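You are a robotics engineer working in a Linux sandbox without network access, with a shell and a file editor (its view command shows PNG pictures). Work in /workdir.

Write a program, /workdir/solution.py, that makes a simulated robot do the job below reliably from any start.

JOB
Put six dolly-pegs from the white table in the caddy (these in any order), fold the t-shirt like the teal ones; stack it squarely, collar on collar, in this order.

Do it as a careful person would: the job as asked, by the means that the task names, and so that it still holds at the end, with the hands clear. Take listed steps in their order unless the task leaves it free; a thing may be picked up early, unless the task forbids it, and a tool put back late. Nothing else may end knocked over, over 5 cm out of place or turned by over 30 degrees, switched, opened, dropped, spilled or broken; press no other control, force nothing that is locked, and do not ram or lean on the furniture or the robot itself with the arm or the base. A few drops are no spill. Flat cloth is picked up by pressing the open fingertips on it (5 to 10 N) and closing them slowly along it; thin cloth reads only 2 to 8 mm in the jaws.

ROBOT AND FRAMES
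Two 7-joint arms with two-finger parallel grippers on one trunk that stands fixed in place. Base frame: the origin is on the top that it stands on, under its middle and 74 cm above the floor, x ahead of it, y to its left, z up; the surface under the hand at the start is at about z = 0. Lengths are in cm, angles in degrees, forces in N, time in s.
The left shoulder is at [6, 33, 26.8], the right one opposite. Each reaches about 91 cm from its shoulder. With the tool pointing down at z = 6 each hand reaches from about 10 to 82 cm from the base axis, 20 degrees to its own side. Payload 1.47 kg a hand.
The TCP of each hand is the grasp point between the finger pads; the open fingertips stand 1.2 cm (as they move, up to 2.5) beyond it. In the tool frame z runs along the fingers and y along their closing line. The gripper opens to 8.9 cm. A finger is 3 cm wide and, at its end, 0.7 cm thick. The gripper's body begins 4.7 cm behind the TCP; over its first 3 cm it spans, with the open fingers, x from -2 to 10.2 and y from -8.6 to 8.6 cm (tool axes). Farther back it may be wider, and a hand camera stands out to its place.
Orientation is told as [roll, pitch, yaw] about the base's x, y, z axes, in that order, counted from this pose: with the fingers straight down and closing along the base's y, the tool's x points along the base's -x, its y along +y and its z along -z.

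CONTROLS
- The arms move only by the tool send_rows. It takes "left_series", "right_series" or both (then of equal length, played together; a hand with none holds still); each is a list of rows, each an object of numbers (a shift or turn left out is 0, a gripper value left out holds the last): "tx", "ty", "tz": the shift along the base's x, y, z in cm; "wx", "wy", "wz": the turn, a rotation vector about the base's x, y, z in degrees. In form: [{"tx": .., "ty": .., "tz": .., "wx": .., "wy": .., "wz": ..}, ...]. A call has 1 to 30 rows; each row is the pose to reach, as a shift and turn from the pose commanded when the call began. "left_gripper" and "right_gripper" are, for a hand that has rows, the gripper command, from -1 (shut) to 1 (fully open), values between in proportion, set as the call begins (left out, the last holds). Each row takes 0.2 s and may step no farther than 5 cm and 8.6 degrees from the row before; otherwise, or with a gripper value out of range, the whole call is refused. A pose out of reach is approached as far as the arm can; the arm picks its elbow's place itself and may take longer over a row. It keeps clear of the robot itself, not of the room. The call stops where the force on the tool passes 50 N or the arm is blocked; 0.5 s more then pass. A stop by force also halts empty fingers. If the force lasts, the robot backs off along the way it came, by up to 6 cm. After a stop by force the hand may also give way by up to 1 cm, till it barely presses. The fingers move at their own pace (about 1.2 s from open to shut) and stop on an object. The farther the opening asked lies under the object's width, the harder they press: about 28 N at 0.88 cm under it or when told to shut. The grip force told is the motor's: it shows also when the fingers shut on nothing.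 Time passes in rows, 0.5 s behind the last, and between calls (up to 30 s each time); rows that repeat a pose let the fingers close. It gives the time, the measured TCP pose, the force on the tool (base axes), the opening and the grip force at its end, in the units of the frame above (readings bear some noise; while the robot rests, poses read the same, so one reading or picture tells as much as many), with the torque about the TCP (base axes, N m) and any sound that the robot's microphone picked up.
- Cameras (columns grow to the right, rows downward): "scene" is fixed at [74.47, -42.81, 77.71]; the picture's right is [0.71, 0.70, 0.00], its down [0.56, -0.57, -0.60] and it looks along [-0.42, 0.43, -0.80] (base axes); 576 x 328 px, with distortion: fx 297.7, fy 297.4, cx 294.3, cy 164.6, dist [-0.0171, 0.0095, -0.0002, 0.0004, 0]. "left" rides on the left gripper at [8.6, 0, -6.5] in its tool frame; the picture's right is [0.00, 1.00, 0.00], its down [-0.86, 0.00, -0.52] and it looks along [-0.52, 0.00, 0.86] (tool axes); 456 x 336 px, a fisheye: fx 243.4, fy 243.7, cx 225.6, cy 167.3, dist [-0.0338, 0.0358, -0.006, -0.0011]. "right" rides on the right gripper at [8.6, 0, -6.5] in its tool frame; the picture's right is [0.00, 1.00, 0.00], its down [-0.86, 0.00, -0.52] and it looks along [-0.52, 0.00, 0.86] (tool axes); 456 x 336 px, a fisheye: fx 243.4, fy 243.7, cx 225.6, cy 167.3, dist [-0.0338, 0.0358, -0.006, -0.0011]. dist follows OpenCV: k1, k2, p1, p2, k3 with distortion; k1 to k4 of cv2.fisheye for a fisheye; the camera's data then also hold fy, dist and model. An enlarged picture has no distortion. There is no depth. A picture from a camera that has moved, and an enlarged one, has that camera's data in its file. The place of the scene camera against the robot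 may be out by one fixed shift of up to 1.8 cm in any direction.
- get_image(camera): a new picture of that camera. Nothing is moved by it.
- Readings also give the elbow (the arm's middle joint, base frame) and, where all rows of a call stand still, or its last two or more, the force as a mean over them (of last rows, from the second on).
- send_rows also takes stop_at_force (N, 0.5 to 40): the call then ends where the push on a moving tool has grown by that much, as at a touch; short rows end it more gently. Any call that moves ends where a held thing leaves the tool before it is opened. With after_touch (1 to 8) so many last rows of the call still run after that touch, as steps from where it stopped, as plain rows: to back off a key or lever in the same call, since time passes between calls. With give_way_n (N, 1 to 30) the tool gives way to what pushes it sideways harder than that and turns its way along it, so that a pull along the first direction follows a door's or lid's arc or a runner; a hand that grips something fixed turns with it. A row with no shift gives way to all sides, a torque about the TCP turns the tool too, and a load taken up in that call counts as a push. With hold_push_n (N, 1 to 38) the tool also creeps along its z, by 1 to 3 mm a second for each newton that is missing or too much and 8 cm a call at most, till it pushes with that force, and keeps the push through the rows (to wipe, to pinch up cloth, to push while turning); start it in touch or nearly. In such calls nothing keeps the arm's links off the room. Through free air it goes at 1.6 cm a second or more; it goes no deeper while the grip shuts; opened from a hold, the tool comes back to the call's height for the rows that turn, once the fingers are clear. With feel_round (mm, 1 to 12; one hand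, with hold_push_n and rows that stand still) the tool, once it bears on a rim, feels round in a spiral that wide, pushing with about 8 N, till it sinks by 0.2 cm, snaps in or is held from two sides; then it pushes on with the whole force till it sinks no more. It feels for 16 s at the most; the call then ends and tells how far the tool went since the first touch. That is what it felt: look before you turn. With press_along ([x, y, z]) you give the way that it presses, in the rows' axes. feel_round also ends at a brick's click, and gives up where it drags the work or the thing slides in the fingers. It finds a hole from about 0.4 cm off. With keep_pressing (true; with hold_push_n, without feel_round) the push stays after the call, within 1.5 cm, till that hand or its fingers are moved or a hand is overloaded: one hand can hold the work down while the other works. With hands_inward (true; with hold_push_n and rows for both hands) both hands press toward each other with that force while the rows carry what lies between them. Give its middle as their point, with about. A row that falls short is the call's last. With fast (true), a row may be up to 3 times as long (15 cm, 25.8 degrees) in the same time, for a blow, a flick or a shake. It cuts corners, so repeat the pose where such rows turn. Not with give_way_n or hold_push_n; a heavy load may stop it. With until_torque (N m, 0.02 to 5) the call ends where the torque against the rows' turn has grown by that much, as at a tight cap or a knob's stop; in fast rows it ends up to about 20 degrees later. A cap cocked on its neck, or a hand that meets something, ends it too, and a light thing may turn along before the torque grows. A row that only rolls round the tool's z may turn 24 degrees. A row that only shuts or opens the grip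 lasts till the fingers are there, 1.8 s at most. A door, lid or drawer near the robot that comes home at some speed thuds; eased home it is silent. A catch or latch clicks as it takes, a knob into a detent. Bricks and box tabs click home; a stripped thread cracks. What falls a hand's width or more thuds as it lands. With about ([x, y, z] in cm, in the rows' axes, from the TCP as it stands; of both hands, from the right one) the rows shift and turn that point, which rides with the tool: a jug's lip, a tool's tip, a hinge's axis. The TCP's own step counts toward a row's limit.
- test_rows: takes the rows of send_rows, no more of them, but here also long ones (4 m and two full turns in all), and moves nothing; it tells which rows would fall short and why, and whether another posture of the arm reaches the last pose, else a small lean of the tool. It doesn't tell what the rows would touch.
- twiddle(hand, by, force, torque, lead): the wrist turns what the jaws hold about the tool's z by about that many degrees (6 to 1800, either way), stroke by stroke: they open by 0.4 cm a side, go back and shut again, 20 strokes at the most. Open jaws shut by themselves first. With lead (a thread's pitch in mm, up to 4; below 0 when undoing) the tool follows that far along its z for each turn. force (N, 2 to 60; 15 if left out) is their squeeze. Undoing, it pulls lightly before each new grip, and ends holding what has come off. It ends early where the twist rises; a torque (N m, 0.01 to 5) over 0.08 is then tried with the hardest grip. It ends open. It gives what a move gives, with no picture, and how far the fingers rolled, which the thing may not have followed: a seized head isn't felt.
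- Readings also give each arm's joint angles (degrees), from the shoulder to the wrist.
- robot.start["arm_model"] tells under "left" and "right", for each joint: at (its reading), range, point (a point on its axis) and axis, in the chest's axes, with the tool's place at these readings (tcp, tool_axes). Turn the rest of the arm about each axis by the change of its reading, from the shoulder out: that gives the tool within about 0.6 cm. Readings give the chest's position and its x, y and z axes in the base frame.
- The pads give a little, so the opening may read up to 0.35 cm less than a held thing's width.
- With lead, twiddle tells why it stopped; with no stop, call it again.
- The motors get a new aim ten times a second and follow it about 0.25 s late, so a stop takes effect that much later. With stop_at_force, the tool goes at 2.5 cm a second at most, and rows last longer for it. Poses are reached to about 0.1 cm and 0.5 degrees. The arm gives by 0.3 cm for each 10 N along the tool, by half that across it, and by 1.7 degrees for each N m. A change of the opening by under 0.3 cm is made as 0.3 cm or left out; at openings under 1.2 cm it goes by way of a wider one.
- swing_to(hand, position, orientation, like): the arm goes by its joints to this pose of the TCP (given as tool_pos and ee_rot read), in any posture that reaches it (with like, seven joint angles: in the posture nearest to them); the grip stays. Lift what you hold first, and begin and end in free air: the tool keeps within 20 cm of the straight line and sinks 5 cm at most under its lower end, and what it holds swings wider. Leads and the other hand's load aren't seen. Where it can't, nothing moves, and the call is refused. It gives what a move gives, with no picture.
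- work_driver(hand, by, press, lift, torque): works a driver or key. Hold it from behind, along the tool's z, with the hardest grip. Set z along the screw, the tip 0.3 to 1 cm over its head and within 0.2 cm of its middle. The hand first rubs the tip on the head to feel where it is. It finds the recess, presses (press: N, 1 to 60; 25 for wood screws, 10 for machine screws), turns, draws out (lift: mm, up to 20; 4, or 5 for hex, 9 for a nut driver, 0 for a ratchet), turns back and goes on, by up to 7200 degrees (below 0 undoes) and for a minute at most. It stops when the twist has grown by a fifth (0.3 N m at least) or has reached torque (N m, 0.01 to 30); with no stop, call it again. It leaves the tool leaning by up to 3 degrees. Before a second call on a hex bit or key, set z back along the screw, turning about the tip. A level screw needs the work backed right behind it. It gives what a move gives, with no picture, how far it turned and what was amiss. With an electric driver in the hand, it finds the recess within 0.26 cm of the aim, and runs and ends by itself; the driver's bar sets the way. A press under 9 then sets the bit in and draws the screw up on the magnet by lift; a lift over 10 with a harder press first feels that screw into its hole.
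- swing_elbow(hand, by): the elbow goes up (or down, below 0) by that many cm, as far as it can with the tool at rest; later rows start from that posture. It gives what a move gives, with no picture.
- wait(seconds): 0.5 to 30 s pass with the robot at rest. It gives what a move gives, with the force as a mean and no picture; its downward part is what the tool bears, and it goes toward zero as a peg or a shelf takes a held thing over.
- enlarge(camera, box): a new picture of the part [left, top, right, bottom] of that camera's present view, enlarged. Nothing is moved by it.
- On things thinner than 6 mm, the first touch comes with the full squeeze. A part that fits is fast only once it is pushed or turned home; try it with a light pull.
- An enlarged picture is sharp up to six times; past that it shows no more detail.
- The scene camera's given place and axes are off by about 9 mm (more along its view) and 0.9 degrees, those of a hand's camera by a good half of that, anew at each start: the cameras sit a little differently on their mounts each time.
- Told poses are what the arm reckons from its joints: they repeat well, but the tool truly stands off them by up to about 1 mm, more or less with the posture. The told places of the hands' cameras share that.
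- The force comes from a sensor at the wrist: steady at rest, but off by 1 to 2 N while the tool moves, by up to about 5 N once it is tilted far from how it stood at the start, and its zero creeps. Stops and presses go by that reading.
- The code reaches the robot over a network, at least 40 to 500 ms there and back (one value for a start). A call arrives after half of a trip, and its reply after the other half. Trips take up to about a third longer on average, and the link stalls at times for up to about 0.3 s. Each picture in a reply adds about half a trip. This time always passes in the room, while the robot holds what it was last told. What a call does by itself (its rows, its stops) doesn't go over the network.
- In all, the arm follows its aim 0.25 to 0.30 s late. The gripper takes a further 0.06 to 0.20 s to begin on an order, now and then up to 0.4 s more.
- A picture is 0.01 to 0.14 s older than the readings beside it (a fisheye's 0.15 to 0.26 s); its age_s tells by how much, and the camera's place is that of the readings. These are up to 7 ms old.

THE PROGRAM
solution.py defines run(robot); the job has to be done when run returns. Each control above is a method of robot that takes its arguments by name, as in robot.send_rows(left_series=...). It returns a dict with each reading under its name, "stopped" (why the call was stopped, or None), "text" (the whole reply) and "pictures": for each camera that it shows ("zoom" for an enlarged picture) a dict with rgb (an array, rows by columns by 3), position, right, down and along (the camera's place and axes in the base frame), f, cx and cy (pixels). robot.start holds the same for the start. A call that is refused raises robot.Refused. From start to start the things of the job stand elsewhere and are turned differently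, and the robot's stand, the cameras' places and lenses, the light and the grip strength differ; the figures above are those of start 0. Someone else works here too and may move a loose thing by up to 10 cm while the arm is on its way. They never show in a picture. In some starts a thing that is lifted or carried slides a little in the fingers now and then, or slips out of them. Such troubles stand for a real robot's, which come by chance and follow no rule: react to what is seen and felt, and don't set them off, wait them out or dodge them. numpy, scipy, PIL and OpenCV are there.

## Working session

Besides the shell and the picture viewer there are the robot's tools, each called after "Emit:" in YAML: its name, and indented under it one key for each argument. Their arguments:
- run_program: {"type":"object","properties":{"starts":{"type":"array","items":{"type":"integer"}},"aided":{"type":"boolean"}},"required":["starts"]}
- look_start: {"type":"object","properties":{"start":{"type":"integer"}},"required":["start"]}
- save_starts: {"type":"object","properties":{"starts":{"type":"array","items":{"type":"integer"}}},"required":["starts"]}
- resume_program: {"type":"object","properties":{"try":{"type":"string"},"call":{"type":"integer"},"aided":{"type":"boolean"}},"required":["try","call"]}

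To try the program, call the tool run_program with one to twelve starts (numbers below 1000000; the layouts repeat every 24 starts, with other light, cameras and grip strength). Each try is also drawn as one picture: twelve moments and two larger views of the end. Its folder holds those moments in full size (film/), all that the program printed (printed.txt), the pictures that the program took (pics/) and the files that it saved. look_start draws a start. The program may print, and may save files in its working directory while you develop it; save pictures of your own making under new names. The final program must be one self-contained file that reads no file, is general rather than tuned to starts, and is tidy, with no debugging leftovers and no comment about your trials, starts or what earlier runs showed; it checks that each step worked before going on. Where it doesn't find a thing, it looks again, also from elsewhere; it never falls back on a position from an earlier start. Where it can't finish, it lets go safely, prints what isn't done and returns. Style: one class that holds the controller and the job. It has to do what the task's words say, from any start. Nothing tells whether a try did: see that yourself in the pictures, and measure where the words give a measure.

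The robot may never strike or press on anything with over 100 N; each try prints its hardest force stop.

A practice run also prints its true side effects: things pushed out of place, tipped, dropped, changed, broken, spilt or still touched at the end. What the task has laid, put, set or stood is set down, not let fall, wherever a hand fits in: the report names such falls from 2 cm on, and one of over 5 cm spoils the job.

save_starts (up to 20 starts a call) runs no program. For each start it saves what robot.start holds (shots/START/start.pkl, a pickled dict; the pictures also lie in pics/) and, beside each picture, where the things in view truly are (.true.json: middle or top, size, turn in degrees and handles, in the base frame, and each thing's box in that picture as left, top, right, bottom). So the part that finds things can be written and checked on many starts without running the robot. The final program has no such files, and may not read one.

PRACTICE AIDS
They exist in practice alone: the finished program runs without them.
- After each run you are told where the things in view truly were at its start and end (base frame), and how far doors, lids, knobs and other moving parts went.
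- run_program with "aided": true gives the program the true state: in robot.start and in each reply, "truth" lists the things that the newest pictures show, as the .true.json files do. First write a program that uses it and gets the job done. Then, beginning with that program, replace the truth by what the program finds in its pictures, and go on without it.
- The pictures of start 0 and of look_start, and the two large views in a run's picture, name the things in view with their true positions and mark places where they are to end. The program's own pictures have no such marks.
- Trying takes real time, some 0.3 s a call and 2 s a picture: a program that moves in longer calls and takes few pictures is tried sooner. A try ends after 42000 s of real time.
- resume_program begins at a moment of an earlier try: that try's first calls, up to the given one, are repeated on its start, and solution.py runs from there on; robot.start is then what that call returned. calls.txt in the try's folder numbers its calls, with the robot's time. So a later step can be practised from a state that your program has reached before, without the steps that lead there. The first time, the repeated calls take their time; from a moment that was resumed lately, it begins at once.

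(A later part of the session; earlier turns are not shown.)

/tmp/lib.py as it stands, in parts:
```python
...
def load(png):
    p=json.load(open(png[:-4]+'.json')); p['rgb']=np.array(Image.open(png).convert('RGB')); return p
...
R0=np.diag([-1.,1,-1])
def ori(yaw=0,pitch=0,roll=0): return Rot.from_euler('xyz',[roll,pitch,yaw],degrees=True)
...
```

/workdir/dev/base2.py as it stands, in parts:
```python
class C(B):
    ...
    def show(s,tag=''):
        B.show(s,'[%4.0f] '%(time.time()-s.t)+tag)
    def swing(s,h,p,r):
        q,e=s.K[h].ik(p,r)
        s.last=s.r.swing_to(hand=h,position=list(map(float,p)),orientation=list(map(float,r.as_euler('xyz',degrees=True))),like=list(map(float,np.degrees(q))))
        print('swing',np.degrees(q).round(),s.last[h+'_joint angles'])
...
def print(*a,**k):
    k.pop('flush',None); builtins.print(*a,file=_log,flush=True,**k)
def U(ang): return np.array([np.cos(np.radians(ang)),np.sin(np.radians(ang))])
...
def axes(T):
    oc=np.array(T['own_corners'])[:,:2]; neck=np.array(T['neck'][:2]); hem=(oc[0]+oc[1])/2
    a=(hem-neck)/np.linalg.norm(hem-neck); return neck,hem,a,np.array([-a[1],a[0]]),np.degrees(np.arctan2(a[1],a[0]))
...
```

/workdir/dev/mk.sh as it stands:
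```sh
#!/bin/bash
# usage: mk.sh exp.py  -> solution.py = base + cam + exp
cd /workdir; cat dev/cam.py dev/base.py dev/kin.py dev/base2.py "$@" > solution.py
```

View /tmp/o1.png

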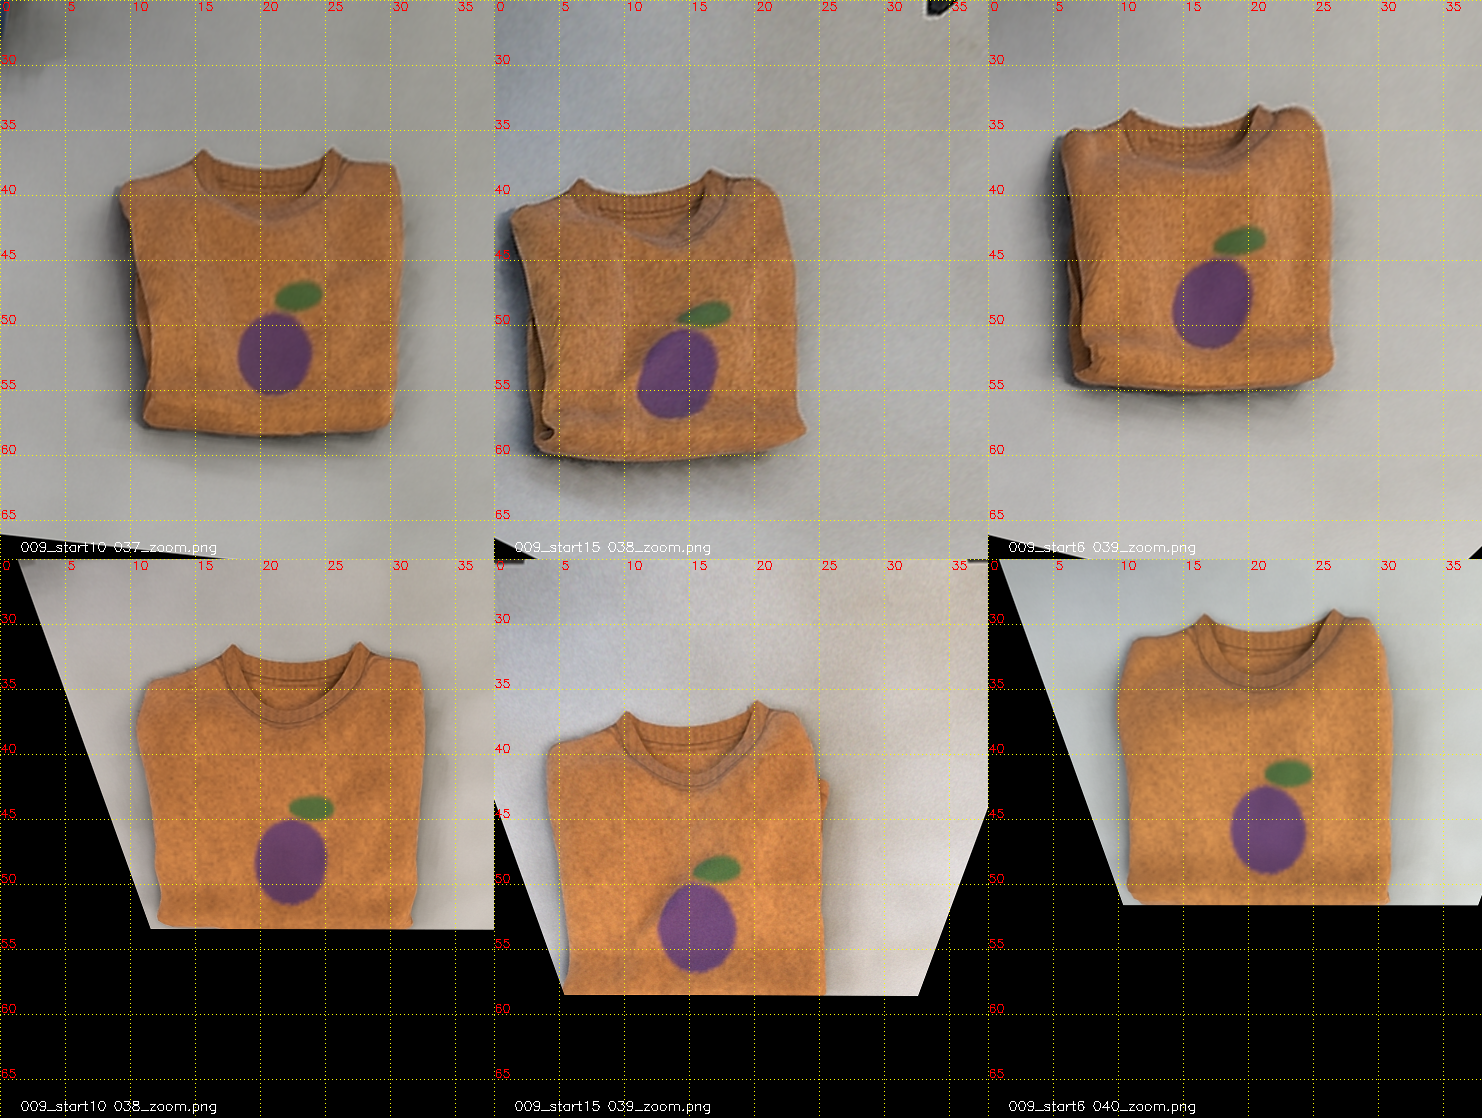

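View /tmp/o.png

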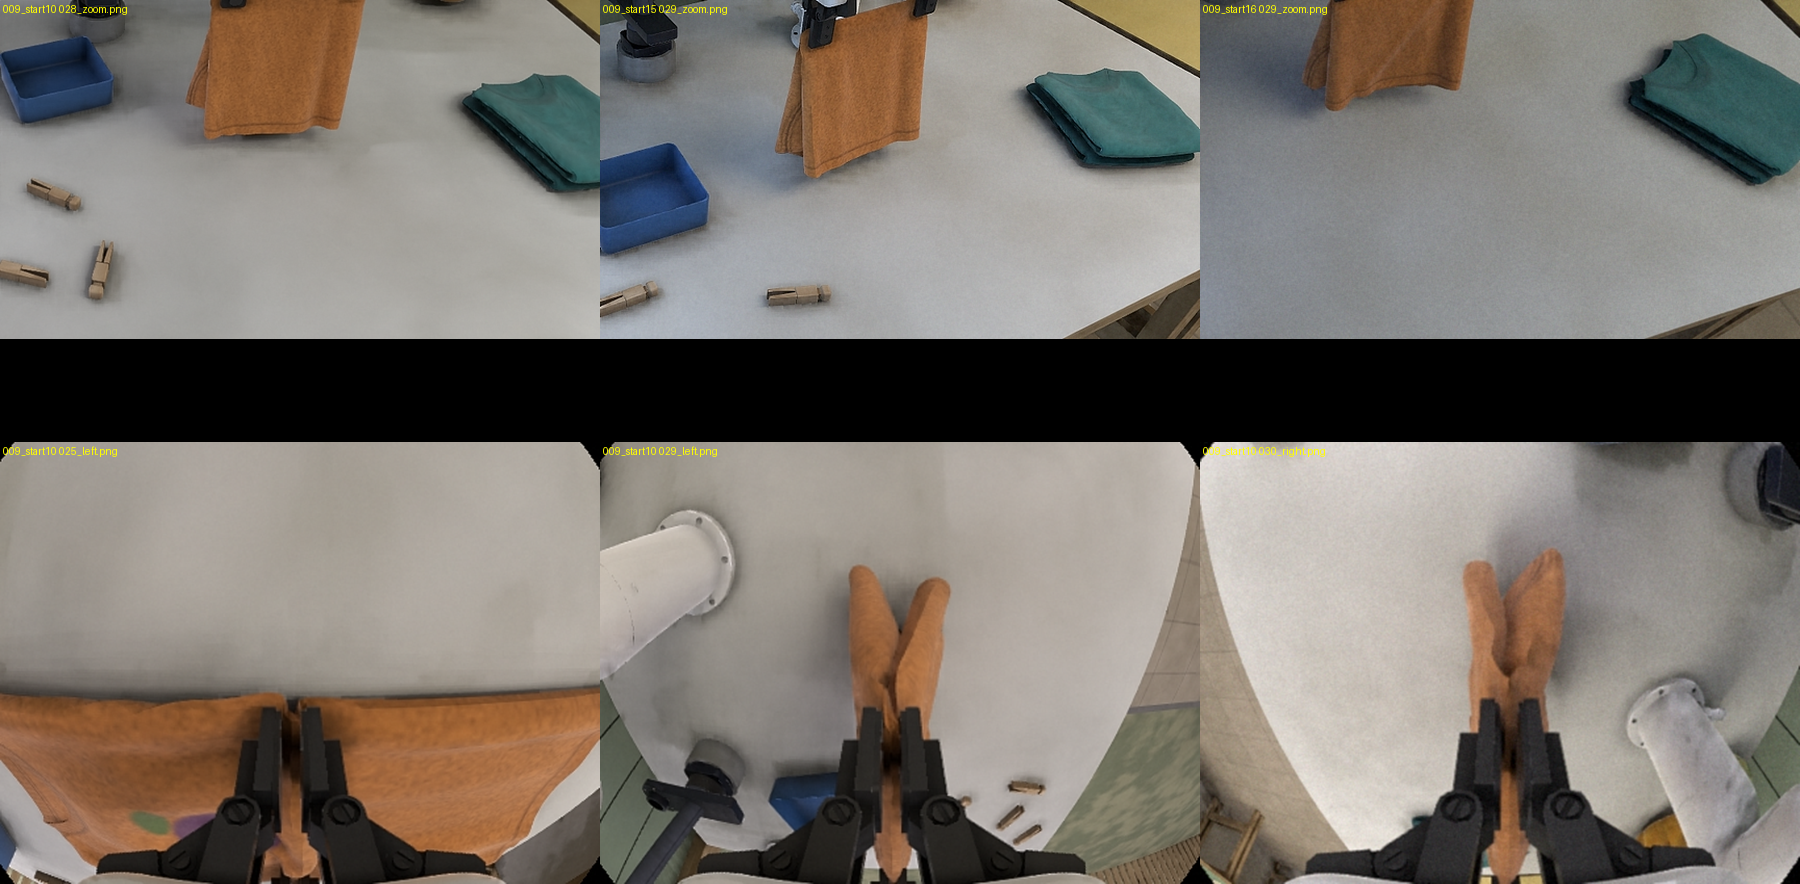

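```bash
cd /workdir; cat > dev/e7.py <<'EOF'
import pickle
def run(robot):
    b=C(robot); T={}; views=[]
    def note(tr):
        for t in tr or []:
            k=(t['name'],tuple(np.round(t.get('centre',t.get('top',[0,0,0])),0))); T[k]=t
    note(robot.start['truth'])
    base={L:np.array([6,33.]),R:np.array([6,-33.])}
    def look(h,cam,yaw,pitch,tag):
        r=ori(yaw,pitch); p=np.array(cam,float)-r.apply(R0@[8.6,0,-6.5])
        try: b.swing(h,p,r)
        except robot.Refused as e: print('REFUSED',tag,e); return
        b.show(tag); rep=robot.get_image(camera=h); note(rep['truth']); views.append((tag,h,dict(rep['pictures'][h])))
    def park(h):
        s=1 if h==L else -1
        try: b.swing(h,[*(base[h]+U(35*s)*36),35],ori(180+35*s))
        except robot.Refused as e: print('REFUSED park',e)
    park(R); 
    for az,rad,pt in[(-35,46,15),(5,46,20),(40,46,20)]: look(L,[*(base[L]+U(az)*rad),50],180+az,pt,'lsurvey')
    sh=[t for t in T.values() if 'orange' in t['name']][0]; neck,hem,a,l,yaw=axes(sh); plum=neck+17.5*a
    pile=max([t for t in T.values() if 'teal' in t['name']],key=lambda t:t['centre'][2]); pc=np.array(pile['centre'][:2])
    look(L,[*pc,36],pile['yaw']+90,17,'pile'); robot.enlarge(camera=L,box=[90,0,366,210])
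    look(L,[*((neck+hem)/2),52],yaw+180,17,'shirt')
    def calib(h):
        d=plum-base[h]; az=np.degrees(np.arctan2(d[1],d[0])); far=max(0,np.linalg.norm(d)-50)
        for rel,H,pt,side in[(100,20,15,0),(100,42,15,.45),(180,42,15,-.45),(180,20,15,.45),(260,20,15,-.2),(260,42,15,0.2)]:
            y=az+rel; c=plum+U(y+90)*side*H-U(az)*far*min(1,H/40)
            look(h,[*c,H],y,pt,'calib')
    calib(L); park(L); calib(R)
    for az,rad,pt in[(65,48,0),(45,52,25),(20,48,0),(5,52,25),(-25,48,0),(-35,52,25),(-70,48,0)]: look(R,[*(base[R]+U(az)*rad),48],180+az,pt,'rsurvey')
    cad=[t for t in T.values() if t['name']=='caddy' and 'centre' in t][0]; cc=np.array(cad['centre'][:2]); d=cc-base[R]
    look(R,[*(cc+d/np.linalg.norm(d)*max(0,28-np.linalg.norm(d))),36],180+np.degrees(np.arctan2(d[1],d[0])),15,'caddy')
    pegs=[t for t in T.values() if 'peg' in t['name']]
    for t in pegs[:2]:
        pc=np.array(t['centre'][:2]); d=pc-base[R]
        look(R,[*(pc+d/np.linalg.norm(d)*max(0,32-np.linalg.norm(d))),24],180+np.degrees(np.arctan2(d[1],d[0])),12,'peg')
    pickle.dump((list(T.values()),views,{k:v for k,v in robot.start.items() if k not in('pictures',)}),open('data.pkl','wb'))
EOF
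bash dev/mk.sh dev/e7.py; python3 - <<'EOF'
import pickle,json
s=pickle.load(open('/workdir/shots/0/start.pkl','rb'))
print(json.dumps(s['arm_model']['left']))
print(open('/workdir/shots/0/pics/000_scene.true.json').read()[:1500] if True else '')
EOF
```

```text
{"at": [25.66, 2.61, 9.14, 111.68, -0.45, 65.74, -145.03], "range": [[-175.0, 175.0], [-116.0, 118.0], [-175.0, 175.0], [-3.0, 181.0], [-175.0, 175.0], [-95.0, 178.0], [-175.0, 175.0]], "point": [[6.0, 33.0, 0.0], [6.0, 33.0, 0.0], [7.2, 32.42, 29.27], [11.51, 29.43, 29.04], [39.74, 9.76, 22.03], [39.74, 9.76, 22.03], [45.97, 5.4, 12.34]], "axis": [[0.0, 0.0, -1.0], [0.433, 0.9014, 0.0], [-0.0411, 0.0197, -0.999], [0.5705, 0.8213, -0.0072], [-0.7471, 0.5226, 0.4108], [0.5732, 0.8194, 0.0], [-0.0001, 0.0001, 1.0]], "slides": [false, false, false, false, false, false, false], "tcp": [45.97, 5.4, -2.64], "tool_axes": [[-1.0, 0.0001, -0.0001], [0.0001, 1.0, -0.0001], [0.0001, -0.0001, -1.0]]}
{"time_s": 0.0, "things": [{"name": "dolly-peg", "centre": [61.3, -26.0, 0.8], "size": [1.6, 7.6, 1.6], "yaw": -85.0, "tilt": 0, "foot_top_z": [0.0, 1.6], "box": [288, 272, 314, 298]}, {"name": "caddy", "top": [47.9, -12.6, 0.4], "size": [13.6, 11.6], "yaw": -35.0}, {"name": "dolly-peg", "centre": [26.6, -22.9, 0.8], "size": [1.6, 7.6, 1.6], "yaw": -155.0, "tilt": 0, "foot_top_z": [0.0, 1.6], "box": [218, 181, 235, 204]}, {"name": "dolly-peg", "centre": [18.4, -21.4, 0.8], "size": [1.6, 7.6, 1.6], "yaw": 49.0, "tilt": 0, "foot_top_z": [0.0, 1.6], "box": [212, 164, 219, 185]}, {"name": "dolly-peg", "centre": [44.2, -29.1, 0.8], "size": [1.6, 7.6, 1.6], "yaw": -132.0, "tilt": 0, "foot_top_z": [0.0, 1.6], "box": [244, 232, 251, 261]}, {"name": "dolly-peg", "centre": [61.1, -18.4, 0.8], "size": [1.6, 7.6, 1.6], "yaw": -173.0, "tilt":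 0, "foot_top_z": [0.0, 1.6], "box": [310, 250, 331, 277]}, {"name": "dolly-peg", "centre": [8.2, 7.7, 0.8], "size": [1.6, 7.6, 1.6], "yaw": 14.0, "tilt": 0, "foot_top_z": [0.0, 1.6], "box": [256, 107, 271, 123]}, {"name": "small orange t-shirt", "centre": [40.4, 24.0, 0.2], "corners": [[63.5, 7.3, 0.2], [63.6, 40.6, 0.2], [28.9, 49.2, 0.3], [28.9, -1.2, 0.3]], "top_z": 0.8, "own_corners": [[63.5, 7.3, 0.2], [63.6, 40.6, 0.2], [28.9, 49.2, 0.3], [28.9, -1.2, 0.3]], "lies_open": 1.0, "neck": [20.1, 24.0, 0.2], "box": [284, 92, 441, 210]}, {"name": "caddy", "centre": [47.9, -12.6, 2.5], "size": [15.0, 13.0, 5.0], "yaw": -35.0, "tilt": 0, "foot_top_z": [
```

Emit:
run_program:
  starts: [0,1,2,3,4,5,6,8,12,13,17,21]
  aided: true

```text
start 0: the program ran to its end; ended at 75 s after 57 calls; force stops 0; side effects: none; picture: runs/010_start0/film.png
truly, at the start (base frame, cm): dolly-peg middle [61.3, -26.0, 0.8], turned -85.0 degrees; caddy top [47.9, -12.6, 0.4], turned -35.0 degrees; dolly-peg middle [26.6, -22.9, 0.8], turned -155.0 degrees; dolly-peg middle [18.4, -21.4, 0.8], turned 49.0 degrees; dolly-peg middle [44.2, -29.1, 0.8], turned -132.0 degrees; dolly-peg middle [61.1, -18.4, 0.8], turned -173.0 degrees; dolly-peg middle [8.2, 7.7, 0.8], turned 14.0 degrees; small orange t-shirt middle [40.4, 24.0, 0.2], its own corners (two of the hem, then the upper outer ends) [[63.5, 7.3, 0.2], [63.6, 40.6, 0.2], [28.9, 49.2, 0.3], [28.9, -1.2, 0.3]], the middle of its top edge [20.1, 24.0, 0.2], 100% lying open; caddy middle [47.9, -12.6, 2.5], turned -35.0 degrees
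truly, at the end (base frame, cm): dolly-peg middle [61.3, -26.0, 0.8], turned -85.0 degrees; caddy top [47.9, -12.6, 0.4], turned -35.0 degrees; dolly-peg middle [26.6, -22.9, 0.8], turned -155.0 degrees; dolly-peg middle [18.4, -21.4, 0.8], turned 49.0 degrees; dolly-peg middle [44.2, -29.1, 0.8], turned -132.0 degrees; dolly-peg middle [61.1, -18.4, 0.8], turned -173.0 degrees; dolly-peg middle [8.2, 7.7, 0.8], turned 14.0 degrees; small orange t-shirt middle [40.4, 24.0, 0.2], its own corners (two of the hem, then the upper outer ends) [[63.5, 7.3, 0.2], [63.6, 40.6, 0.2], [28.9, 49.2, 0.3], [28.9, -1.2, 0.3]], the middle of its top edge [20.1, 24.0, 0.2], 100% lying open; caddy middle [47.9, -12.6, 2.5], turned -35.0 degrees; folded teal t-shirt middle [44.0, 62.9, 3.1], turned 85.0 degrees; folded teal t-shirt middle [43.0, 63.0, 1.0], turned 82.0 degrees

start 1: the program ran to its end; ended at 83 s after 57 calls; force stops 0; side effects: none; picture: runs/010_start1/film.png
truly, at the start (base frame, cm): dolly-peg middle [24.4, -37.5, 0.8], turned 129.0 degrees; caddy top [29.8, -21.9, 0.4], turned -87.0 degrees; dolly-peg middle [48.0, -25.6, 0.8], turned -155.0 degrees; dolly-peg middle [67.2, -26.4, 0.8], turned 165.0 degrees; dolly-peg middle [56.4, -40.4, 0.8], turned 94.0 degrees; dolly-peg middle [53.3, -32.8, 0.8], turned -90.0 degrees; dolly-peg middle [63.0, -14.9, 0.8], turned -48.0 degrees; small orange t-shirt middle [46.5, 16.4, 0.2], its own corners (two of the hem, then the upper outer ends) [[68.8, -1.4, 0.2], [70.5, 31.9, 0.2], [36.3, 42.2, 0.3], [33.8, -8.2, 0.3]], the middle of its top edge [26.2, 17.5, 0.2], 100% lying open; caddy middle [29.8, -21.9, 2.5], turned -87.0 degrees
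truly, at the end (base frame, cm): dolly-peg middle [24.4, -37.5, 0.8], turned 129.0 degrees; caddy top [29.8, -21.9, 0.4], turned -87.0 degrees; dolly-peg middle [48.0, -25.6, 0.8], turned -155.0 degrees; dolly-peg middle [67.2, -26.4, 0.8], turned 165.0 degrees; dolly-peg middle [56.4, -40.4, 0.8], turned 94.0 degrees; dolly-peg middle [53.3, -32.8, 0.8], turned -90.0 degrees; dolly-peg middle [63.0, -14.9, 0.8], turned -48.0 degrees; small orange t-shirt middle [46.5, 16.4, 0.2], its own corners (two of the hem, then the upper outer ends) [[68.8, -1.4, 0.2], [70.5, 31.9, 0.2], [36.3, 42.2, 0.3], [33.8, -8.2, 0.3]], the middle of its top edge [26.2, 17.5, 0.2], 100% lying open; caddy middle [29.8, -21.9, 2.5], turned -87.0 degrees; folded teal t-shirt middle [37.0, 58.8, 3.1], turned 115.0 degrees; folded teal t-shirt middle [36.3, 58.2, 1.0], turned 112.0 degrees

start 2: the program ran to its end; ended at 72 s after 57 calls; force stops 0; side effects: none; picture: runs/010_start2/film.png
truly, at the start (base frame, cm): dolly-peg middle [52.5, 1.1, 0.8], turned 5.0 degrees; caddy top [39.7, -10.0, 0.4], turned 96.0 degrees; dolly-peg middle [59.4, -29.0, 0.8], turned -96.0 degrees; dolly-peg middle [21.6, -20.9, 0.8], turned -63.0 degrees; dolly-peg middle [56.1, -24.4, 0.8], turned 93.0 degrees; dolly-peg middle [18.6, -28.1, 0.8], turned -129.0 degrees; dolly-peg middle [53.9, -8.0, 0.8], turned -106.0 degrees; small orange t-shirt middle [40.4, 24.0, 0.2], its own corners (two of the hem, then the upper outer ends) [[63.5, 7.3, 0.2], [63.6, 40.6, 0.2], [28.9, 49.2, 0.3], [28.9, -1.2, 0.3]], the middle of its top edge [20.1, 24.0, 0.2], 100% lying open; caddy middle [39.7, -10.0, 2.5], turned 96.0 degrees
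truly, at the end (base frame, cm): dolly-peg middle [52.5, 1.1, 0.8], turned 5.0 degrees; caddy top [39.7, -10.0, 0.4], turned 96.0 degrees; dolly-peg middle [59.4, -29.0, 0.8], turned -96.0 degrees; dolly-peg middle [21.6, -20.9, 0.8], turned -63.0 degrees; dolly-peg middle [56.1, -24.4, 0.8], turned 93.0 degrees; dolly-peg middle [18.6, -28.1, 0.8], turned -129.0 degrees; dolly-peg middle [53.9, -8.0, 0.8], turned -106.0 degrees; small orange t-shirt middle [40.4, 24.0, 0.2], its own corners (two of the hem, then the upper outer ends) [[63.5, 7.3, 0.2], [63.6, 40.6, 0.2], [28.9, 49.2, 0.3], [28.9, -1.2, 0.3]], the middle of its top edge [20.1, 24.0, 0.2], 100% lying open; caddy middle [39.7, -10.0, 2.5], turned 96.0 degrees; folded teal t-shirt middle [43.0, 63.3, 3.1], turned 97.0 degrees; folded teal t-shirt middle [41.8, 62.4, 1.0], turned 94.0 degrees

start 3: the program ran to its end; ended at 93 s after 57 calls; force stops 0; side effects: none; picture: runs/010_start3/film.png
truly, at the start (base frame, cm): dolly-peg middle [8.3, -23.1, 0.8], turned -137.0 degrees; caddy top [24.9, -8.3, 0.4], turned 170.0 degrees; dolly-peg middle [53.5, -20.6, 0.8], turned -109.0 degrees; dolly-peg middle [45.9, -2.8, 0.8], turned 120.0 degrees; dolly-peg middle [43.3, -24.4, 0.8], turned -82.0 degrees; dolly-peg middle [33.2, -32.9, 0.8], turned 170.0 degrees; dolly-peg middle [55.8, -30.5, 0.8], turned -104.0 degrees; small orange t-shirt middle [45.4, 24.0, 0.2], its own corners (two of the hem, then the upper outer ends) [[68.5, 7.3, 0.2], [68.6, 40.6, 0.2], [33.9, 49.2, 0.3], [33.9, -1.2, 0.3]], the middle of its top edge [25.1, 24.0, 0.2], 100% lying open; caddy middle [24.9, -8.3, 2.5], turned 170.0 degrees
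truly, at the end (base frame, cm): dolly-peg middle [8.3, -23.1, 0.8], turned -137.0 degrees; caddy top [24.9, -8.3, 0.4], turned 170.0 degrees; dolly-peg middle [53.5, -20.6, 0.8], turned -109.0 degrees; dolly-peg middle [45.9, -2.8, 0.8], turned 120.0 degrees; dolly-peg middle [43.3, -24.4, 0.8], turned -82.0 degrees; dolly-peg middle [33.2, -32.9, 0.8], turned 170.0 degrees; dolly-peg middle [55.8, -30.5, 0.8], turned -104.0 degrees; small orange t-shirt middle [45.4, 24.0, 0.2], its own corners (two of the hem, then the upper outer ends) [[68.5, 7.3, 0.2], [68.6, 40.6, 0.2], [33.9, 49.2, 0.3], [33.9, -1.2, 0.3]], the middle of its top edge [25.1, 24.0, 0.2], 100% lying open; caddy middle [24.9, -8.3, 2.5], turned 170.0 degrees; folded teal t-shirt middle [47.3, 64.4, 3.1], turned 123.0 degrees; folded teal t-shirt middle [46.8, 63.9, 1.0], turned 120.0 degrees

start 4: the program ran to its end; ended at 81 s after 57 calls; force stops 0; side effects: none; picture: runs/010_start4/film.png
truly, at the start (base frame, cm): dolly-peg middle [52.6, -33.0, 0.8], turned 123.0 degrees; caddy top [12.6, -12.8, 0.4], turned 169.0 degrees; dolly-peg middle [38.9, -29.3, 0.8], turned -18.0 degrees; dolly-peg middle [25.6, -20.9, 0.8], turned -9.0 degrees; dolly-peg middle [61.1, -11.1, 0.8], turned 41.0 degrees; dolly-peg middle [61.6, -35.4, 0.8], turned 165.0 degrees; dolly-peg middle [68.7, -22.1, 0.8], turned 17.0 degrees; small orange t-shirt middle [47.2, 19.4, 0.2], its own corners (two of the hem, then the upper outer ends) [[70.6, 3.1, 0.2], [70.0, 36.4, 0.2], [35.3, 44.4, 0.3], [36.2, -6.0, 0.3]], the middle of its top edge [26.9, 19.0, 0.2], 100% lying open; caddy middle [12.6, -12.8, 2.5], turned 169.0 degrees
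truly, at the end (base frame, cm): dolly-peg middle [52.6, -33.0, 0.8], turned 123.0 degrees; caddy top [12.6, -12.8, 0.4], turned 169.0 degrees; dolly-peg middle [38.9, -29.3, 0.8], turned -18.0 degrees; dolly-peg middle [25.6, -20.9, 0.8], turned -9.0 degrees; dolly-peg middle [61.1, -11.1, 0.8], turned 41.0 degrees; dolly-peg middle [61.6, -35.4, 0.8], turned 165.0 degrees; dolly-peg middle [68.7, -22.1, 0.8], turned 17.0 degrees; small orange t-shirt middle [47.2, 19.4, 0.2], its own corners (two of the hem, then the upper outer ends) [[70.6, 3.1, 0.2], [70.0, 36.4, 0.2], [35.3, 44.4, 0.3], [36.2, -6.0, 0.3]], the middle of its top edge [26.9, 19.0, 0.2], 100% lying open; caddy middle [12.6, -12.8, 2.5], turned 169.0 degrees; folded teal t-shirt middle [52.7, 60.1, 3.1], turned 75.0 degrees; folded teal t-shirt middle [51.8, 60.1, 1.0], turned 72.0 degrees

start 5: the program ran to its end; ended at 87 s after 57 calls; force stops 0; side effects: none; picture: runs/010_start5/film.png
truly, at the start (base frame, cm): dolly-peg middle [10.7, 1.3, 0.8], turned 99.0 degrees; caddy top [43.7, -31.2, 0.4], turned 162.0 degrees; dolly-peg middle [47.8, -8.4, 0.8], turned -87.0 degrees; dolly-peg middle [39.3, -15.9, 0.8], turned 91.0 degrees; dolly-peg middle [50.6, -13.9, 0.8], turned 123.0 degrees; dolly-peg middle [57.4, -23.5, 0.8], turned 168.0 degrees; dolly-peg middle [19.2, -23.8, 0.8], turned 147.0 degrees; small orange t-shirt middle [40.4, 24.0, 0.2], its own corners (two of the hem, then the upper outer ends) [[63.5, 7.3, 0.2], [63.6, 40.6, 0.2], [28.9, 49.2, 0.3], [28.9, -1.2, 0.3]], the middle of its top edge [20.1, 24.0, 0.2], 100% lying open; caddy middle [43.7, -31.2, 2.5], turned 162.0 degrees
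truly, at the end (base frame, cm): dolly-peg middle [10.7, 1.3, 0.8], turned 99.0 degrees; caddy top [43.7, -31.2, 0.4], turned 162.0 degrees; dolly-peg middle [47.8, -8.4, 0.8], turned -87.0 degrees; dolly-peg middle [39.3, -15.9, 0.8], turned 91.0 degrees; dolly-peg middle [50.6, -13.9, 0.8], turned 123.0 degrees; dolly-peg middle [57.4, -23.5, 0.8], turned 168.0 degrees; dolly-peg middle [19.2, -23.8, 0.8], turned 147.0 degrees; small orange t-shirt middle [40.4, 24.0, 0.2], its own corners (two of the hem, then the upper outer ends) [[63.5, 7.3, 0.2], [63.6, 40.6, 0.2], [28.9, 49.2, 0.3], [28.9, -1.2, 0.3]], the middle of its top edge [20.1, 24.0, 0.2], 100% lying open; caddy middle [43.7, -31.2, 2.5], turned 162.0 degrees; folded teal t-shirt middle [49.2, 63.3, 3.1], turned 123.0 degrees; folded teal t-shirt middle [48.7, 62.7, 1.0], turned 120.0 degrees

start 6: the program ran to its end; ended at 90 s after 57 calls; force stops 0; side effects: pressed on veranda screen with the arm or base; picture: runs/010_start6/film.png
truly, at the start (base frame, cm): dolly-peg middle [46.3, -32.3, 0.8], turned -93.0 degrees; caddy top [25.1, -29.2, 0.4], turned 94.0 degrees; dolly-peg middle [54.6, -13.1, 0.8], turned -83.0 degrees; dolly-peg middle [22.9, -14.5, 0.8], turned -42.0 degrees; dolly-peg middle [48.3, -23.2, 0.8], turned -134.0 degrees; dolly-peg middle [16.6, -6.0, 0.8], turned 41.0 degrees; dolly-peg middle [10.1, -18.5, 0.8], turned -45.0 degrees; small orange t-shirt middle [38.4, 24.0, 0.2], its own corners (two of the hem, then the upper outer ends) [[61.1, 6.8, 0.2], [62.0, 40.0, 0.2], [27.6, 49.5, 0.3], [26.3, -0.9, 0.3]], the middle of its top edge [18.1, 24.5, 0.2], 100% lying open; caddy middle [25.1, -29.2, 2.5], turned 94.0 degrees
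truly, at the end (base frame, cm): dolly-peg middle [46.3, -32.3, 0.8], turned -93.0 degrees; caddy top [25.1, -29.2, 0.4], turned 94.0 degrees; dolly-peg middle [54.6, -13.1, 0.8], turned -83.0 degrees; dolly-peg middle [22.9, -14.5, 0.8], turned -42.0 degrees; dolly-peg middle [48.3, -23.2, 0.8], turned -134.0 degrees; dolly-peg middle [16.6, -6.0, 0.8], turned 41.0 degrees; dolly-peg middle [10.1, -18.5, 0.8], turned -45.0 degrees; small orange t-shirt middle [38.4, 24.0, 0.2], its own corners (two of the hem, then the upper outer ends) [[61.1, 6.8, 0.2], [62.0, 40.0, 0.2], [27.6, 49.5, 0.3], [26.3, -0.9, 0.3]], the middle of its top edge [18.1, 24.5, 0.2], 100% lying open; caddy middle [25.1, -29.2, 2.5], turned 94.0 degrees; folded teal t-shirt middle [37.8, 62.5, 3.1], turned 78.0 degrees; folded teal t-shirt middle [36.8, 62.6, 1.0], turned 75.0 degrees

start 8: the program ran to its end; ended at 82 s after 57 calls; force stops 0; side effects: none; picture: runs/010_start8/film.png
truly, at the start (base frame, cm): dolly-peg middle [20.5, -27.6, 0.8], turned -44.0 degrees; caddy top [1.9, -16.1, 0.4], turned -110.0 degrees; dolly-peg middle [51.7, -4.3, 0.8], turned -145.0 degrees; dolly-peg middle [61.6, -24.9, 0.8], turned -94.0 degrees; dolly-peg middle [41.3, -19.5, 0.8], turned 151.0 degrees; dolly-peg middle [26.9, -19.2, 0.8], turned -93.0 degrees; dolly-peg middle [50.1, -31.5, 0.8], turned 56.0 degrees; small orange t-shirt middle [42.2, 23.9, 0.2], its own corners (two of the hem, then the upper outer ends) [[66.0, 8.2, 0.2], [64.6, 41.5, 0.2], [29.6, 48.6, 0.3], [31.8, -1.8, 0.3]], the middle of its top edge [21.9, 23.0, 0.2], 100% lying open
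truly, at the end (base frame, cm): dolly-peg middle [20.5, -27.6, 0.8], turned -44.0 degrees; caddy top [1.9, -16.1, 0.4], turned -110.0 degrees; dolly-peg middle [51.7, -4.3, 0.8], turned -145.0 degrees; dolly-peg middle [61.6, -24.9, 0.8], turned -94.0 degrees; dolly-peg middle [41.3, -19.5, 0.8], turned 151.0 degrees; dolly-peg middle [26.9, -19.2, 0.8], turned -93.0 degrees; dolly-peg middle [50.1, -31.5, 0.8], turned 56.0 degrees; small orange t-shirt middle [42.2, 23.9, 0.2], its own corners (two of the hem, then the upper outer ends) [[66.0, 8.2, 0.2], [64.6, 41.5, 0.2], [29.6, 48.6, 0.3], [31.8, -1.8, 0.3]], the middle of its top edge [21.9, 23.0, 0.2], 100% lying open; folded teal t-shirt middle [36.7, 64.0, 3.1], turned 108.0 degrees; folded teal t-shirt middle [35.8, 62.9, 1.0], turned 106.0 degrees

start 12: the program ran to its end; ended at 78 s after 57 calls; force stops 0; side effects: pressed on veranda screen with the arm or base; picture: runs/010_start12/film.png
truly, at the start (base frame, cm): dolly-peg middle [42.7, -28.9, 0.8], turned -60.0 degrees; caddy top [27.9, -27.7, 0.4], turned -163.0 degrees; dolly-peg middle [65.0, -37.6, 0.8], turned 141.0 degrees; dolly-peg middle [60.0, -23.9, 0.8], turned -4.0 degrees; dolly-peg middle [14.9, -6.2, 0.8], turned 157.0 degrees; dolly-peg middle [51.7, -21.7, 0.8], turned 78.0 degrees; dolly-peg middle [65.5, -9.3, 0.8], turned 85.0 degrees; small orange t-shirt middle [45.4, 19.0, 0.2], its own corners (two of the hem, then the upper outer ends) [[68.5, 2.3, 0.2], [68.5, 35.6, 0.2], [33.9, 44.2, 0.3], [33.9, -6.2, 0.3]], the middle of its top edge [25.1, 19.0, 0.2], 100% lying open; caddy middle [27.9, -27.7, 2.5], turned -163.0 degrees
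truly, at the end (base frame, cm): dolly-peg middle [42.7, -28.9, 0.8], turned -60.0 degrees; caddy top [27.9, -27.7, 0.4], turned -163.0 degrees; dolly-peg middle [65.0, -37.6, 0.8], turned 141.0 degrees; dolly-peg middle [60.0, -23.9, 0.8], turned -4.0 degrees; dolly-peg middle [14.9, -6.2, 0.8], turned 157.0 degrees; dolly-peg middle [51.7, -21.7, 0.8], turned 78.0 degrees; dolly-peg middle [65.5, -9.3, 0.8], turned 85.0 degrees; small orange t-shirt middle [45.4, 19.0, 0.2], its own corners (two of the hem, then the upper outer ends) [[68.5, 2.3, 0.2], [68.5, 35.6, 0.2], [33.9, 44.2, 0.3], [33.9, -6.2, 0.3]], the middle of its top edge [25.1, 19.0, 0.2], 100% lying open; caddy middle [27.9, -27.7, 2.5], turned -163.0 degrees; folded teal t-shirt middle [57.0, 55.7, 3.1], turned 92.0 degrees; folded teal t-shirt middle [56.0, 55.2, 1.0], turned 90.0 degrees

start 13: the program ran to its end; ended at 69 s after 57 calls; force stops 0; side effects: none; picture: runs/010_start13/film.png
truly, at the start (base frame, cm): dolly-peg middle [22.4, -40.3, 0.8], turned -70.0 degrees; caddy top [34.1, -24.3, 0.4], turned -91.0 degrees; dolly-peg middle [62.5, -32.0, 0.8], turned 86.0 degrees; dolly-peg middle [50.2, -20.2, 0.8], turned 148.0 degrees; dolly-peg middle [20.5, -17.0, 0.8], turned -126.0 degrees; dolly-peg middle [54.2, -32.2, 0.8], turned 163.0 degrees; dolly-peg middle [48.5, -12.1, 0.8], turned -63.0 degrees; small orange t-shirt middle [44.3, 19.0, 0.2], its own corners (two of the hem, then the upper outer ends) [[68.0, 3.2, 0.2], [66.8, 36.4, 0.2], [31.9, 43.8, 0.3], [33.7, -6.7, 0.3]], the middle of its top edge [24.0, 18.2, 0.2], 100% lying open; caddy middle [34.1, -24.3, 2.5], turned -91.0 degrees
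truly, at the end (base frame, cm): dolly-peg middle [22.4, -40.3, 0.8], turned -70.0 degrees; caddy top [34.1, -24.3, 0.4], turned -91.0 degrees; dolly-peg middle [62.5, -32.0, 0.8], turned 86.0 degrees; dolly-peg middle [50.2, -20.2, 0.8], turned 148.0 degrees; dolly-peg middle [20.5, -17.0, 0.8], turned -126.0 degrees; dolly-peg middle [54.2, -32.2, 0.8], turned 163.0 degrees; dolly-peg middle [48.5, -12.1, 0.8], turned -63.0 degrees; small orange t-shirt middle [44.3, 19.0, 0.2], its own corners (two of the hem, then the upper outer ends) [[68.0, 3.2, 0.2], [66.8, 36.4, 0.2], [31.9, 43.8, 0.3], [33.7, -6.7, 0.3]], the middle of its top edge [24.0, 18.2, 0.2], 100% lying open; caddy middle [34.1, -24.3, 2.5], turned -91.0 degrees; folded teal t-shirt middle [54.6, 63.3, 3.1], turned 83.0 degrees; folded teal t-shirt middle [53.6, 63.7, 1.0], turned 80.0 degrees

start 17: the program ran to its end; ended at 80 s after 57 calls; force stops 0; side effects: none; picture: runs/010_start17/film.png
truly, at the start (base frame, cm): dolly-peg middle [48.1, -42.3, 0.8], turned 134.0 degrees; caddy top [8.9, -57.4, 0.4], turned 55.0 degrees; dolly-peg middle [33.9, -60.4, 0.8], turned -143.0 degrees; dolly-peg middle [37.1, -48.6, 0.8], turned -134.0 degrees; dolly-peg middle [21.7, -58.9, 0.8], turned 180.0 degrees; dolly-peg middle [45.2, -60.6, 0.8], turned 41.0 degrees; dolly-peg middle [25.1, -46.5, 0.8], turned 157.0 degrees; small orange t-shirt middle [29.0, -6.2, 0.2], its own corners (two of the hem, then the upper outer ends) [[52.0, -23.1, 0.2], [52.3, 10.2, 0.2], [17.8, 19.2, 0.3], [17.2, -31.3, 0.3]], the middle of its top edge [8.7, -6.0, 0.2], 100% lying open; caddy middle [8.9, -57.4, 2.5], turned 55.0 degrees
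truly, at the end (base frame, cm): dolly-peg middle [48.1, -42.3, 0.8], turned 134.0 degrees; caddy top [8.9, -57.4, 0.4], turned 55.0 degrees; dolly-peg middle [33.9, -60.4, 0.8], turned -143.0 degrees; dolly-peg middle [37.1, -48.6, 0.8], turned -134.0 degrees; dolly-peg middle [21.7, -58.9, 0.8], turned 180.0 degrees; dolly-peg middle [45.2, -60.6, 0.8], turned 41.0 degrees; dolly-peg middle [25.1, -46.5, 0.8], turned 157.0 degrees; small orange t-shirt middle [29.0, -6.2, 0.2], its own corners (two of the hem, then the upper outer ends) [[52.0, -23.1, 0.2], [52.3, 10.2, 0.2], [17.8, 19.2, 0.3], [17.2, -31.3, 0.3]], the middle of its top edge [8.7, -6.0, 0.2], 100% lying open; caddy middle [8.9, -57.4, 2.5], turned 55.0 degrees; folded teal t-shirt middle [37.9, 34.4, 3.1], turned 63.0 degrees; folded teal t-shirt middle [37.1, 34.0, 1.0], turned 60.0 degrees

start 21: the program ran to its end; ended at 99 s after 57 calls; force stops 0; side effects: none; picture: runs/010_start21/film.png
truly, at the start (base frame, cm): dolly-peg middle [41.3, -52.0, 0.8], turned 40.0 degrees; caddy top [33.3, -38.5, 0.4], turned 101.0 degrees; dolly-peg middle [-0.1, -51.0, 0.8], turned -63.0 degrees; dolly-peg middle [19.8, -61.7, 0.8], turned 40.0 degrees; dolly-peg middle [5.4, -64.2, 0.8], turned -4.0 degrees; dolly-peg middle [50.3, -55.3, 0.8], turned -89.0 degrees; dolly-peg middle [22.6, -54.1, 0.8], turned -73.0 degrees; small orange t-shirt middle [30.4, -6.0, 0.2], its own corners (two of the hem, then the upper outer ends) [[53.5, -22.7, 0.2], [53.5, 10.6, 0.2], [18.9, 19.2, 0.3], [18.9, -31.2, 0.3]], the middle of its top edge [10.1, -6.0, 0.2], 100% lying open
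truly, at the end (base frame, cm): dolly-peg middle [41.3, -52.0, 0.8], turned 40.0 degrees; caddy top [33.3, -38.5, 0.4], turned 101.0 degrees; dolly-peg middle [-0.1, -51.0, 0.8], turned -63.0 degrees; dolly-peg middle [19.8, -61.7, 0.8], turned 40.0 degrees; dolly-peg middle [5.4, -64.2, 0.8], turned -4.0 degrees; dolly-peg middle [50.3, -55.3, 0.8], turned -89.0 degrees; dolly-peg middle [22.6, -54.1, 0.8], turned -73.0 degrees; small orange t-shirt middle [30.4, -6.0, 0.2], its own corners (two of the hem, then the upper outer ends) [[53.5, -22.7, 0.2], [53.5, 10.6, 0.2], [18.9, 19.2, 0.3], [18.9, -31.2, 0.3]], the middle of its top edge [10.1, -6.0, 0.2], 100% lying open; folded teal t-shirt middle [31.5, 37.5, 3.1], turned 77.0 degrees; folded teal t-shirt middle [30.5, 37.6, 1.0], turned 75.0 degrees; caddy middle [33.3, -38.5, 2.5], turned 101.0 degrees
```

```bash
cd /workdir; for s in 6 12; do echo == $s; cut -c1-200 runs/010_start$s/log.txt | sed -E 's/F\[.*\| r/| r/; s/F\[.*//' | head -24; done; grep -l -E "blocked|REFUSED" runs/010*/log.txt; grep -h -E "blocked|REFUSED" runs/010*/log.txt | cut -c1-220
```

```text
== 6
swing [-35. -23.  -0. 119.   0.  84.  -0.] [-34.7, -22.9, -0.3, 119.3, 0.1, 83.4, 0.3]
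swing [ 35. -27.  -0. 116.   0.  75.  -0.] [35.1, -26.8, 0.0, 116.2, -0.2, 75.6, 0.4]
[   7] lsurvey t=7.7 None | l [38.23, 10.44, 41.51] [-0.1, 14.9, 145.2] | r [35.5, -53.65, 35.02] [-0.2, 0.1, 145.2] 
swing [ -5. -30.  -0. 121.   0.  68.  -0.] [-4.6, -29.6, -0.4, 121.3, -0.1, 68.4, 0.1]
[  10] lsurvey t=10.2 None | l [45.96, 36.52, 40.99] [0.2, 19.9, -174.9] | r [35.52, -53.63, 35.02] [-0.2, 0.1, 145.2] 
swing [-40. -30.  -0. 121.  -0.  68.   0.] [-39.8, -29.5, -0.2, 121.3, -0.2, 68.3, 0.2]
[  12] lsurvey t=12.6 None | l [36.72, 58.88, 40.94] [-0.1, 19.9, -139.9] | r [35.52, -53.62, 35.02] [-0.2, 0.1, 145.2] 
swing [-58. -20.  -0. 132.  18.  63. -78.] [-55.8, -19.7, -2.4, 132.0, 17.2, 62.9, -77.4]
[  16] pile t=15.7 None | l [31.59, 63.81, 27.19] [0.1, 17.1, 168.0] | r [35.51, -53.65, 35.02] [-0.2, 0.1, 145.2] 
swing [ 23. -46.   0. 126.  -6.  85.  21.] [21.7, -46.1, 0.7, 125.6, -5.5, 84.6, 20.5]
[  21] shirt t=19.8 None | l [33.51, 24.08, 43.29] [0.0, 17.1, 178.4] | r [35.5, -53.65, 35.01] [-0.2, 0.1, 145.2] 
swing [  -4.  -20.   -0.  157.   20.   47. -115.] [-4.8, -19.8, 0.8, 157.2, 20.7, 47.2, -115.6]
[  25] calib t=24.2 None | l [36.34, 30.62, 11.53] [-0.2, 15.0, 83.2] | r [35.5, -53.65, 35.01] [-0.2, 0.1, 145.2] 
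swing [ -29.  -68.   -0.  144.   13.  112. -122.] [-29.9, -68.1, 0.1, 144.2, 13.1, 112.1, -122.6]
[  28] calib t=27.1 None | l [17.57, 32.91, 33.47] [-0.3, 14.8, 83.2] | r [35.51, -53.65, 35.01] [-0.2, 0.1, 145.2] 
swing [-29. -43.  -0. 139.  11.  74. -48.] [-27.3, -43.1, -1.0, 138.8, 10.3, 74.0, -46.6]
[  32] calib t=30.1 None | l [34.75, 44.09, 33.53] [0.2, 14.9, 163.5] | r [35.5, -53.65, 35.02] [-0.2, 0.1, 145.2] 
swing [ 40. -48.   0. 179. -10.  35.  31.] [39.9, -47.7, 1.0, 178.9, -9.2, 35.6, 30.5]
[  35] calib t=33.4 None | l [26.62, 17.34, 11.52] [-0.1, 14.9, 163.1] | r [35.5, -53.65, 35.01] [-0.2, 0.1, 145.2] 
swing [ 40. -29.   0. 164. -19.  50. 116.] [37.7, -28.9, 1.8, 164.1, -18.0, 49.5, 114.8]
[  39] calib t=36.6 None | l [29.04, 19.98, 11.44] [-0.1, 14.8, -116.8] | r [35.5, -53.66, 35.02] [-0.2, 0.1, 145.2] 
swing [ 38. -16.  -0. 117. -15.  83. 103.] [37.5, -16.1, 0.2, 116.6, -15.0, 82.6, 103.1]
[  42] calib t=39.1 None | l [40.09, 14.3, 33.51] [0.1, 15.2, -117.0] | r [35.5, -53.65, 35.02] [-0.2, 0.1, 145.2] 
swing [-35. -23.  -0. 119.  -0.  83.   0.] [-33.8, -22.8, -1.0, 119.2, -0.5, 83.5, 0.4]
== 12
swing [-35. -23.  -0. 119.  -0.  84.   0.] [-34.0, -22.8, -0.8, 119.4, -0.3, 83.3, 0.3]
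swing [ 35. -27.   0. 116.  -0.  75.  -0.] [34.4, -26.8, 0.4, 116.2, 0.4, 75.7, -0.2]
[   6] lsurvey t=6.6 None | l [38.22, 10.44, 41.49] [0.2, 14.9, 145.1] | r [35.52, -53.69, 34.98] [0.0, 0.2, 144.9] 
swing [ -5. -30.   0. 121.  -0.  68.  -0.] [-5.0, -29.7, 0.1, 121.5, 0.0, 68.1, 0.1]
[  10] lsurvey t=9.3 None | l [46.0, 36.44, 40.94] [0.0, 20.1, -175.0] | r [35.52, -53.69, 34.98] [0.0, 0.2, 144.9] 
swing [-40. -30.   0. 121.  -0.  68.  -0.] [-39.6, -29.7, -0.3, 121.6, -0.1, 68.0, 0.3]
[  12] lsurvey t=11.3 None | l [36.73, 58.79, 40.9] [0.2, 20.1, -139.8] | r [35.53, -53.67, 34.98] [0.0, 0.2, 144.9] 
swing [-30.  -6.  -0. 121.  10.  50. -33.] [-26.7, -6.2, -2.5, 121.2, 9.6, 50.5, -32.5]
[  15] pile t=13.1 None | l [50.77, 55.34, 27.25] [0.1, 16.7, -178.0] | r [35.51, -53.7, 34.98] [0.0, 0.2, 144.8] 
swing [ 27. -30.  -0. 116.  -8.  79.  27.] [25.5, -30.3, 0.8, 116.4, -7.1, 78.7, 26.6]
[  19] shirt t=16.4 None | l [40.56, 19.02, 43.21] [0.0, 16.9, 179.9] | r [35.52, -53.69, 34.98] [0.0, 0.2, 144.9] 
swing [   5.   -4.   -0.  142.   21.   46. -112.] [10.0, -4.2, -5.3, 142.5, 20.9, 45.1, -111.6]
[  23] calib t=20.4 None | l [43.89, 25.47, 11.48] [-0.2, 15.1, 79.0] | r [35.52, -53.69, 34.98] [0.0, 0.2, 144.9] 
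swing [  -7.  -54.   -0.  141.   14.   98. -107.] [-6.8, -54.2, -0.3, 140.9, 14.2, 97.6, -106.8]
[  26] calib t=22.6 None | l [25.34, 29.1, 33.51] [-0.2, 15.0, 78.8] | r [35.53, -53.68, 34.97] [0.0, 0.1, 144.9] 
swing [-14. -30.  -0. 131.   9.  67. -38.] [-13.2, -30.2, -0.5, 131.2, 8.8, 66.9, -37.3]
[  29] calib t=25.9 None | l [43.18, 38.95, 33.48] [0.0, 14.8, 158.9] | r [35.52, -53.69, 34.98] [0.0, 0.2, 144.9] 
swing [ 37. -23.   0. 165. -10.  24.  25.] [38.2, -23.3, -1.0, 165.3, -11.4, 24.2, 26.2]
[  33] calib t=28.4 None | l [33.17, 12.96, 11.46] [-0.1, 14.8, 159.1] | r [35.51, -53.69, 34.98] [0.0, 0.2, 144.9] 
swing [ 38. -12.   0. 150. -21.  45. 112.] [35.4, -11.9, 2.7, 150.4, -20.4, 44.9, 111.9]
[  36] calib t=31.2 None | l [35.7, 15.32, 11.48] [0.3, 14.9, -121.1] | r [35.52, -53.69, 34.98] [0.0, 0.2, 144.9] 
swing [ 38.  -1.   0. 101. -15.  82. 100.] [34.0, -0.9, 4.0, 101.2, -14.8, 81.9, 99.7]
[  38] calib t=33.3 None | l [46.39, 8.96, 33.48] [0.0, 14.9, -120.8] | r [35.51, -53.7, 34.98] [0.0, 0.2, 144.9] 
swing [-35. -23.   0. 119.  -0.  84.  -0.] [-34.1, -22.8, -0.7, 119.2, -0.2, 83.7, 0.5]
runs/010_start1/log.txt
runs/010_start12/log.txt
runs/010_start13/log.txt
runs/010_start3/log.txt
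runs/010_start4/log.txt
runs/010_start6/log.txt
[  89] caddy t=77.9 stopped (right hand): the arm was blocked (forearm on something outside); the commanded pose is now the measured one | l [35.51, 53.66, 35.14] [-0.1, 0.1, -145.1] F[-0.4, 0.0, 0.1] w8.88 g0.1 | r [30.
[  86] caddy t=73.1 stopped (right hand): the arm was blocked (upper arm on something outside); the commanded pose is now the measured one | l [35.48, 53.67, 35.15] [0.0, -0.1, -144.7] F[0.0, 0.3, -0.2] w8.88 g0.1 | r [3
[  75] caddy t=64.6 stopped (right hand): the arm was blocked (forearm on something outside); the commanded pose is now the measured one | l [35.58, 53.65, 35.1] [0.1, -0.1, -145.0] F[0.2, 0.0, 0.0] w8.89 g0.1 | r [30.65
[  93] caddy t=86.0 stopped (right hand): the arm was blocked (upper arm on something outside); the commanded pose is now the measured one | l [35.52, 53.67, 35.06] [0.0, 0.0, -144.7] F[-0.2, -0.3, 0.2] w8.88 g0.1 | r [3
[  87] caddy t=75.7 stopped (right hand): the arm was blocked (upper arm on something outside); the commanded pose is now the measured one | l [35.5, 53.68, 35.02] [0.0, 0.1, -145.0] F[0.7, -0.3, 0.0] w8.88 g0.1 | r [27.
[  91] caddy t=83.8 stopped (right hand): the arm was blocked (upper arm on something outside); the commanded pose is now the measured one | l [35.51, 53.68, 35.01] [-0.2, 0.0, -145.0] F[0.2, -0.4, 0.0] w8.88 g0.1 | r [2
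```

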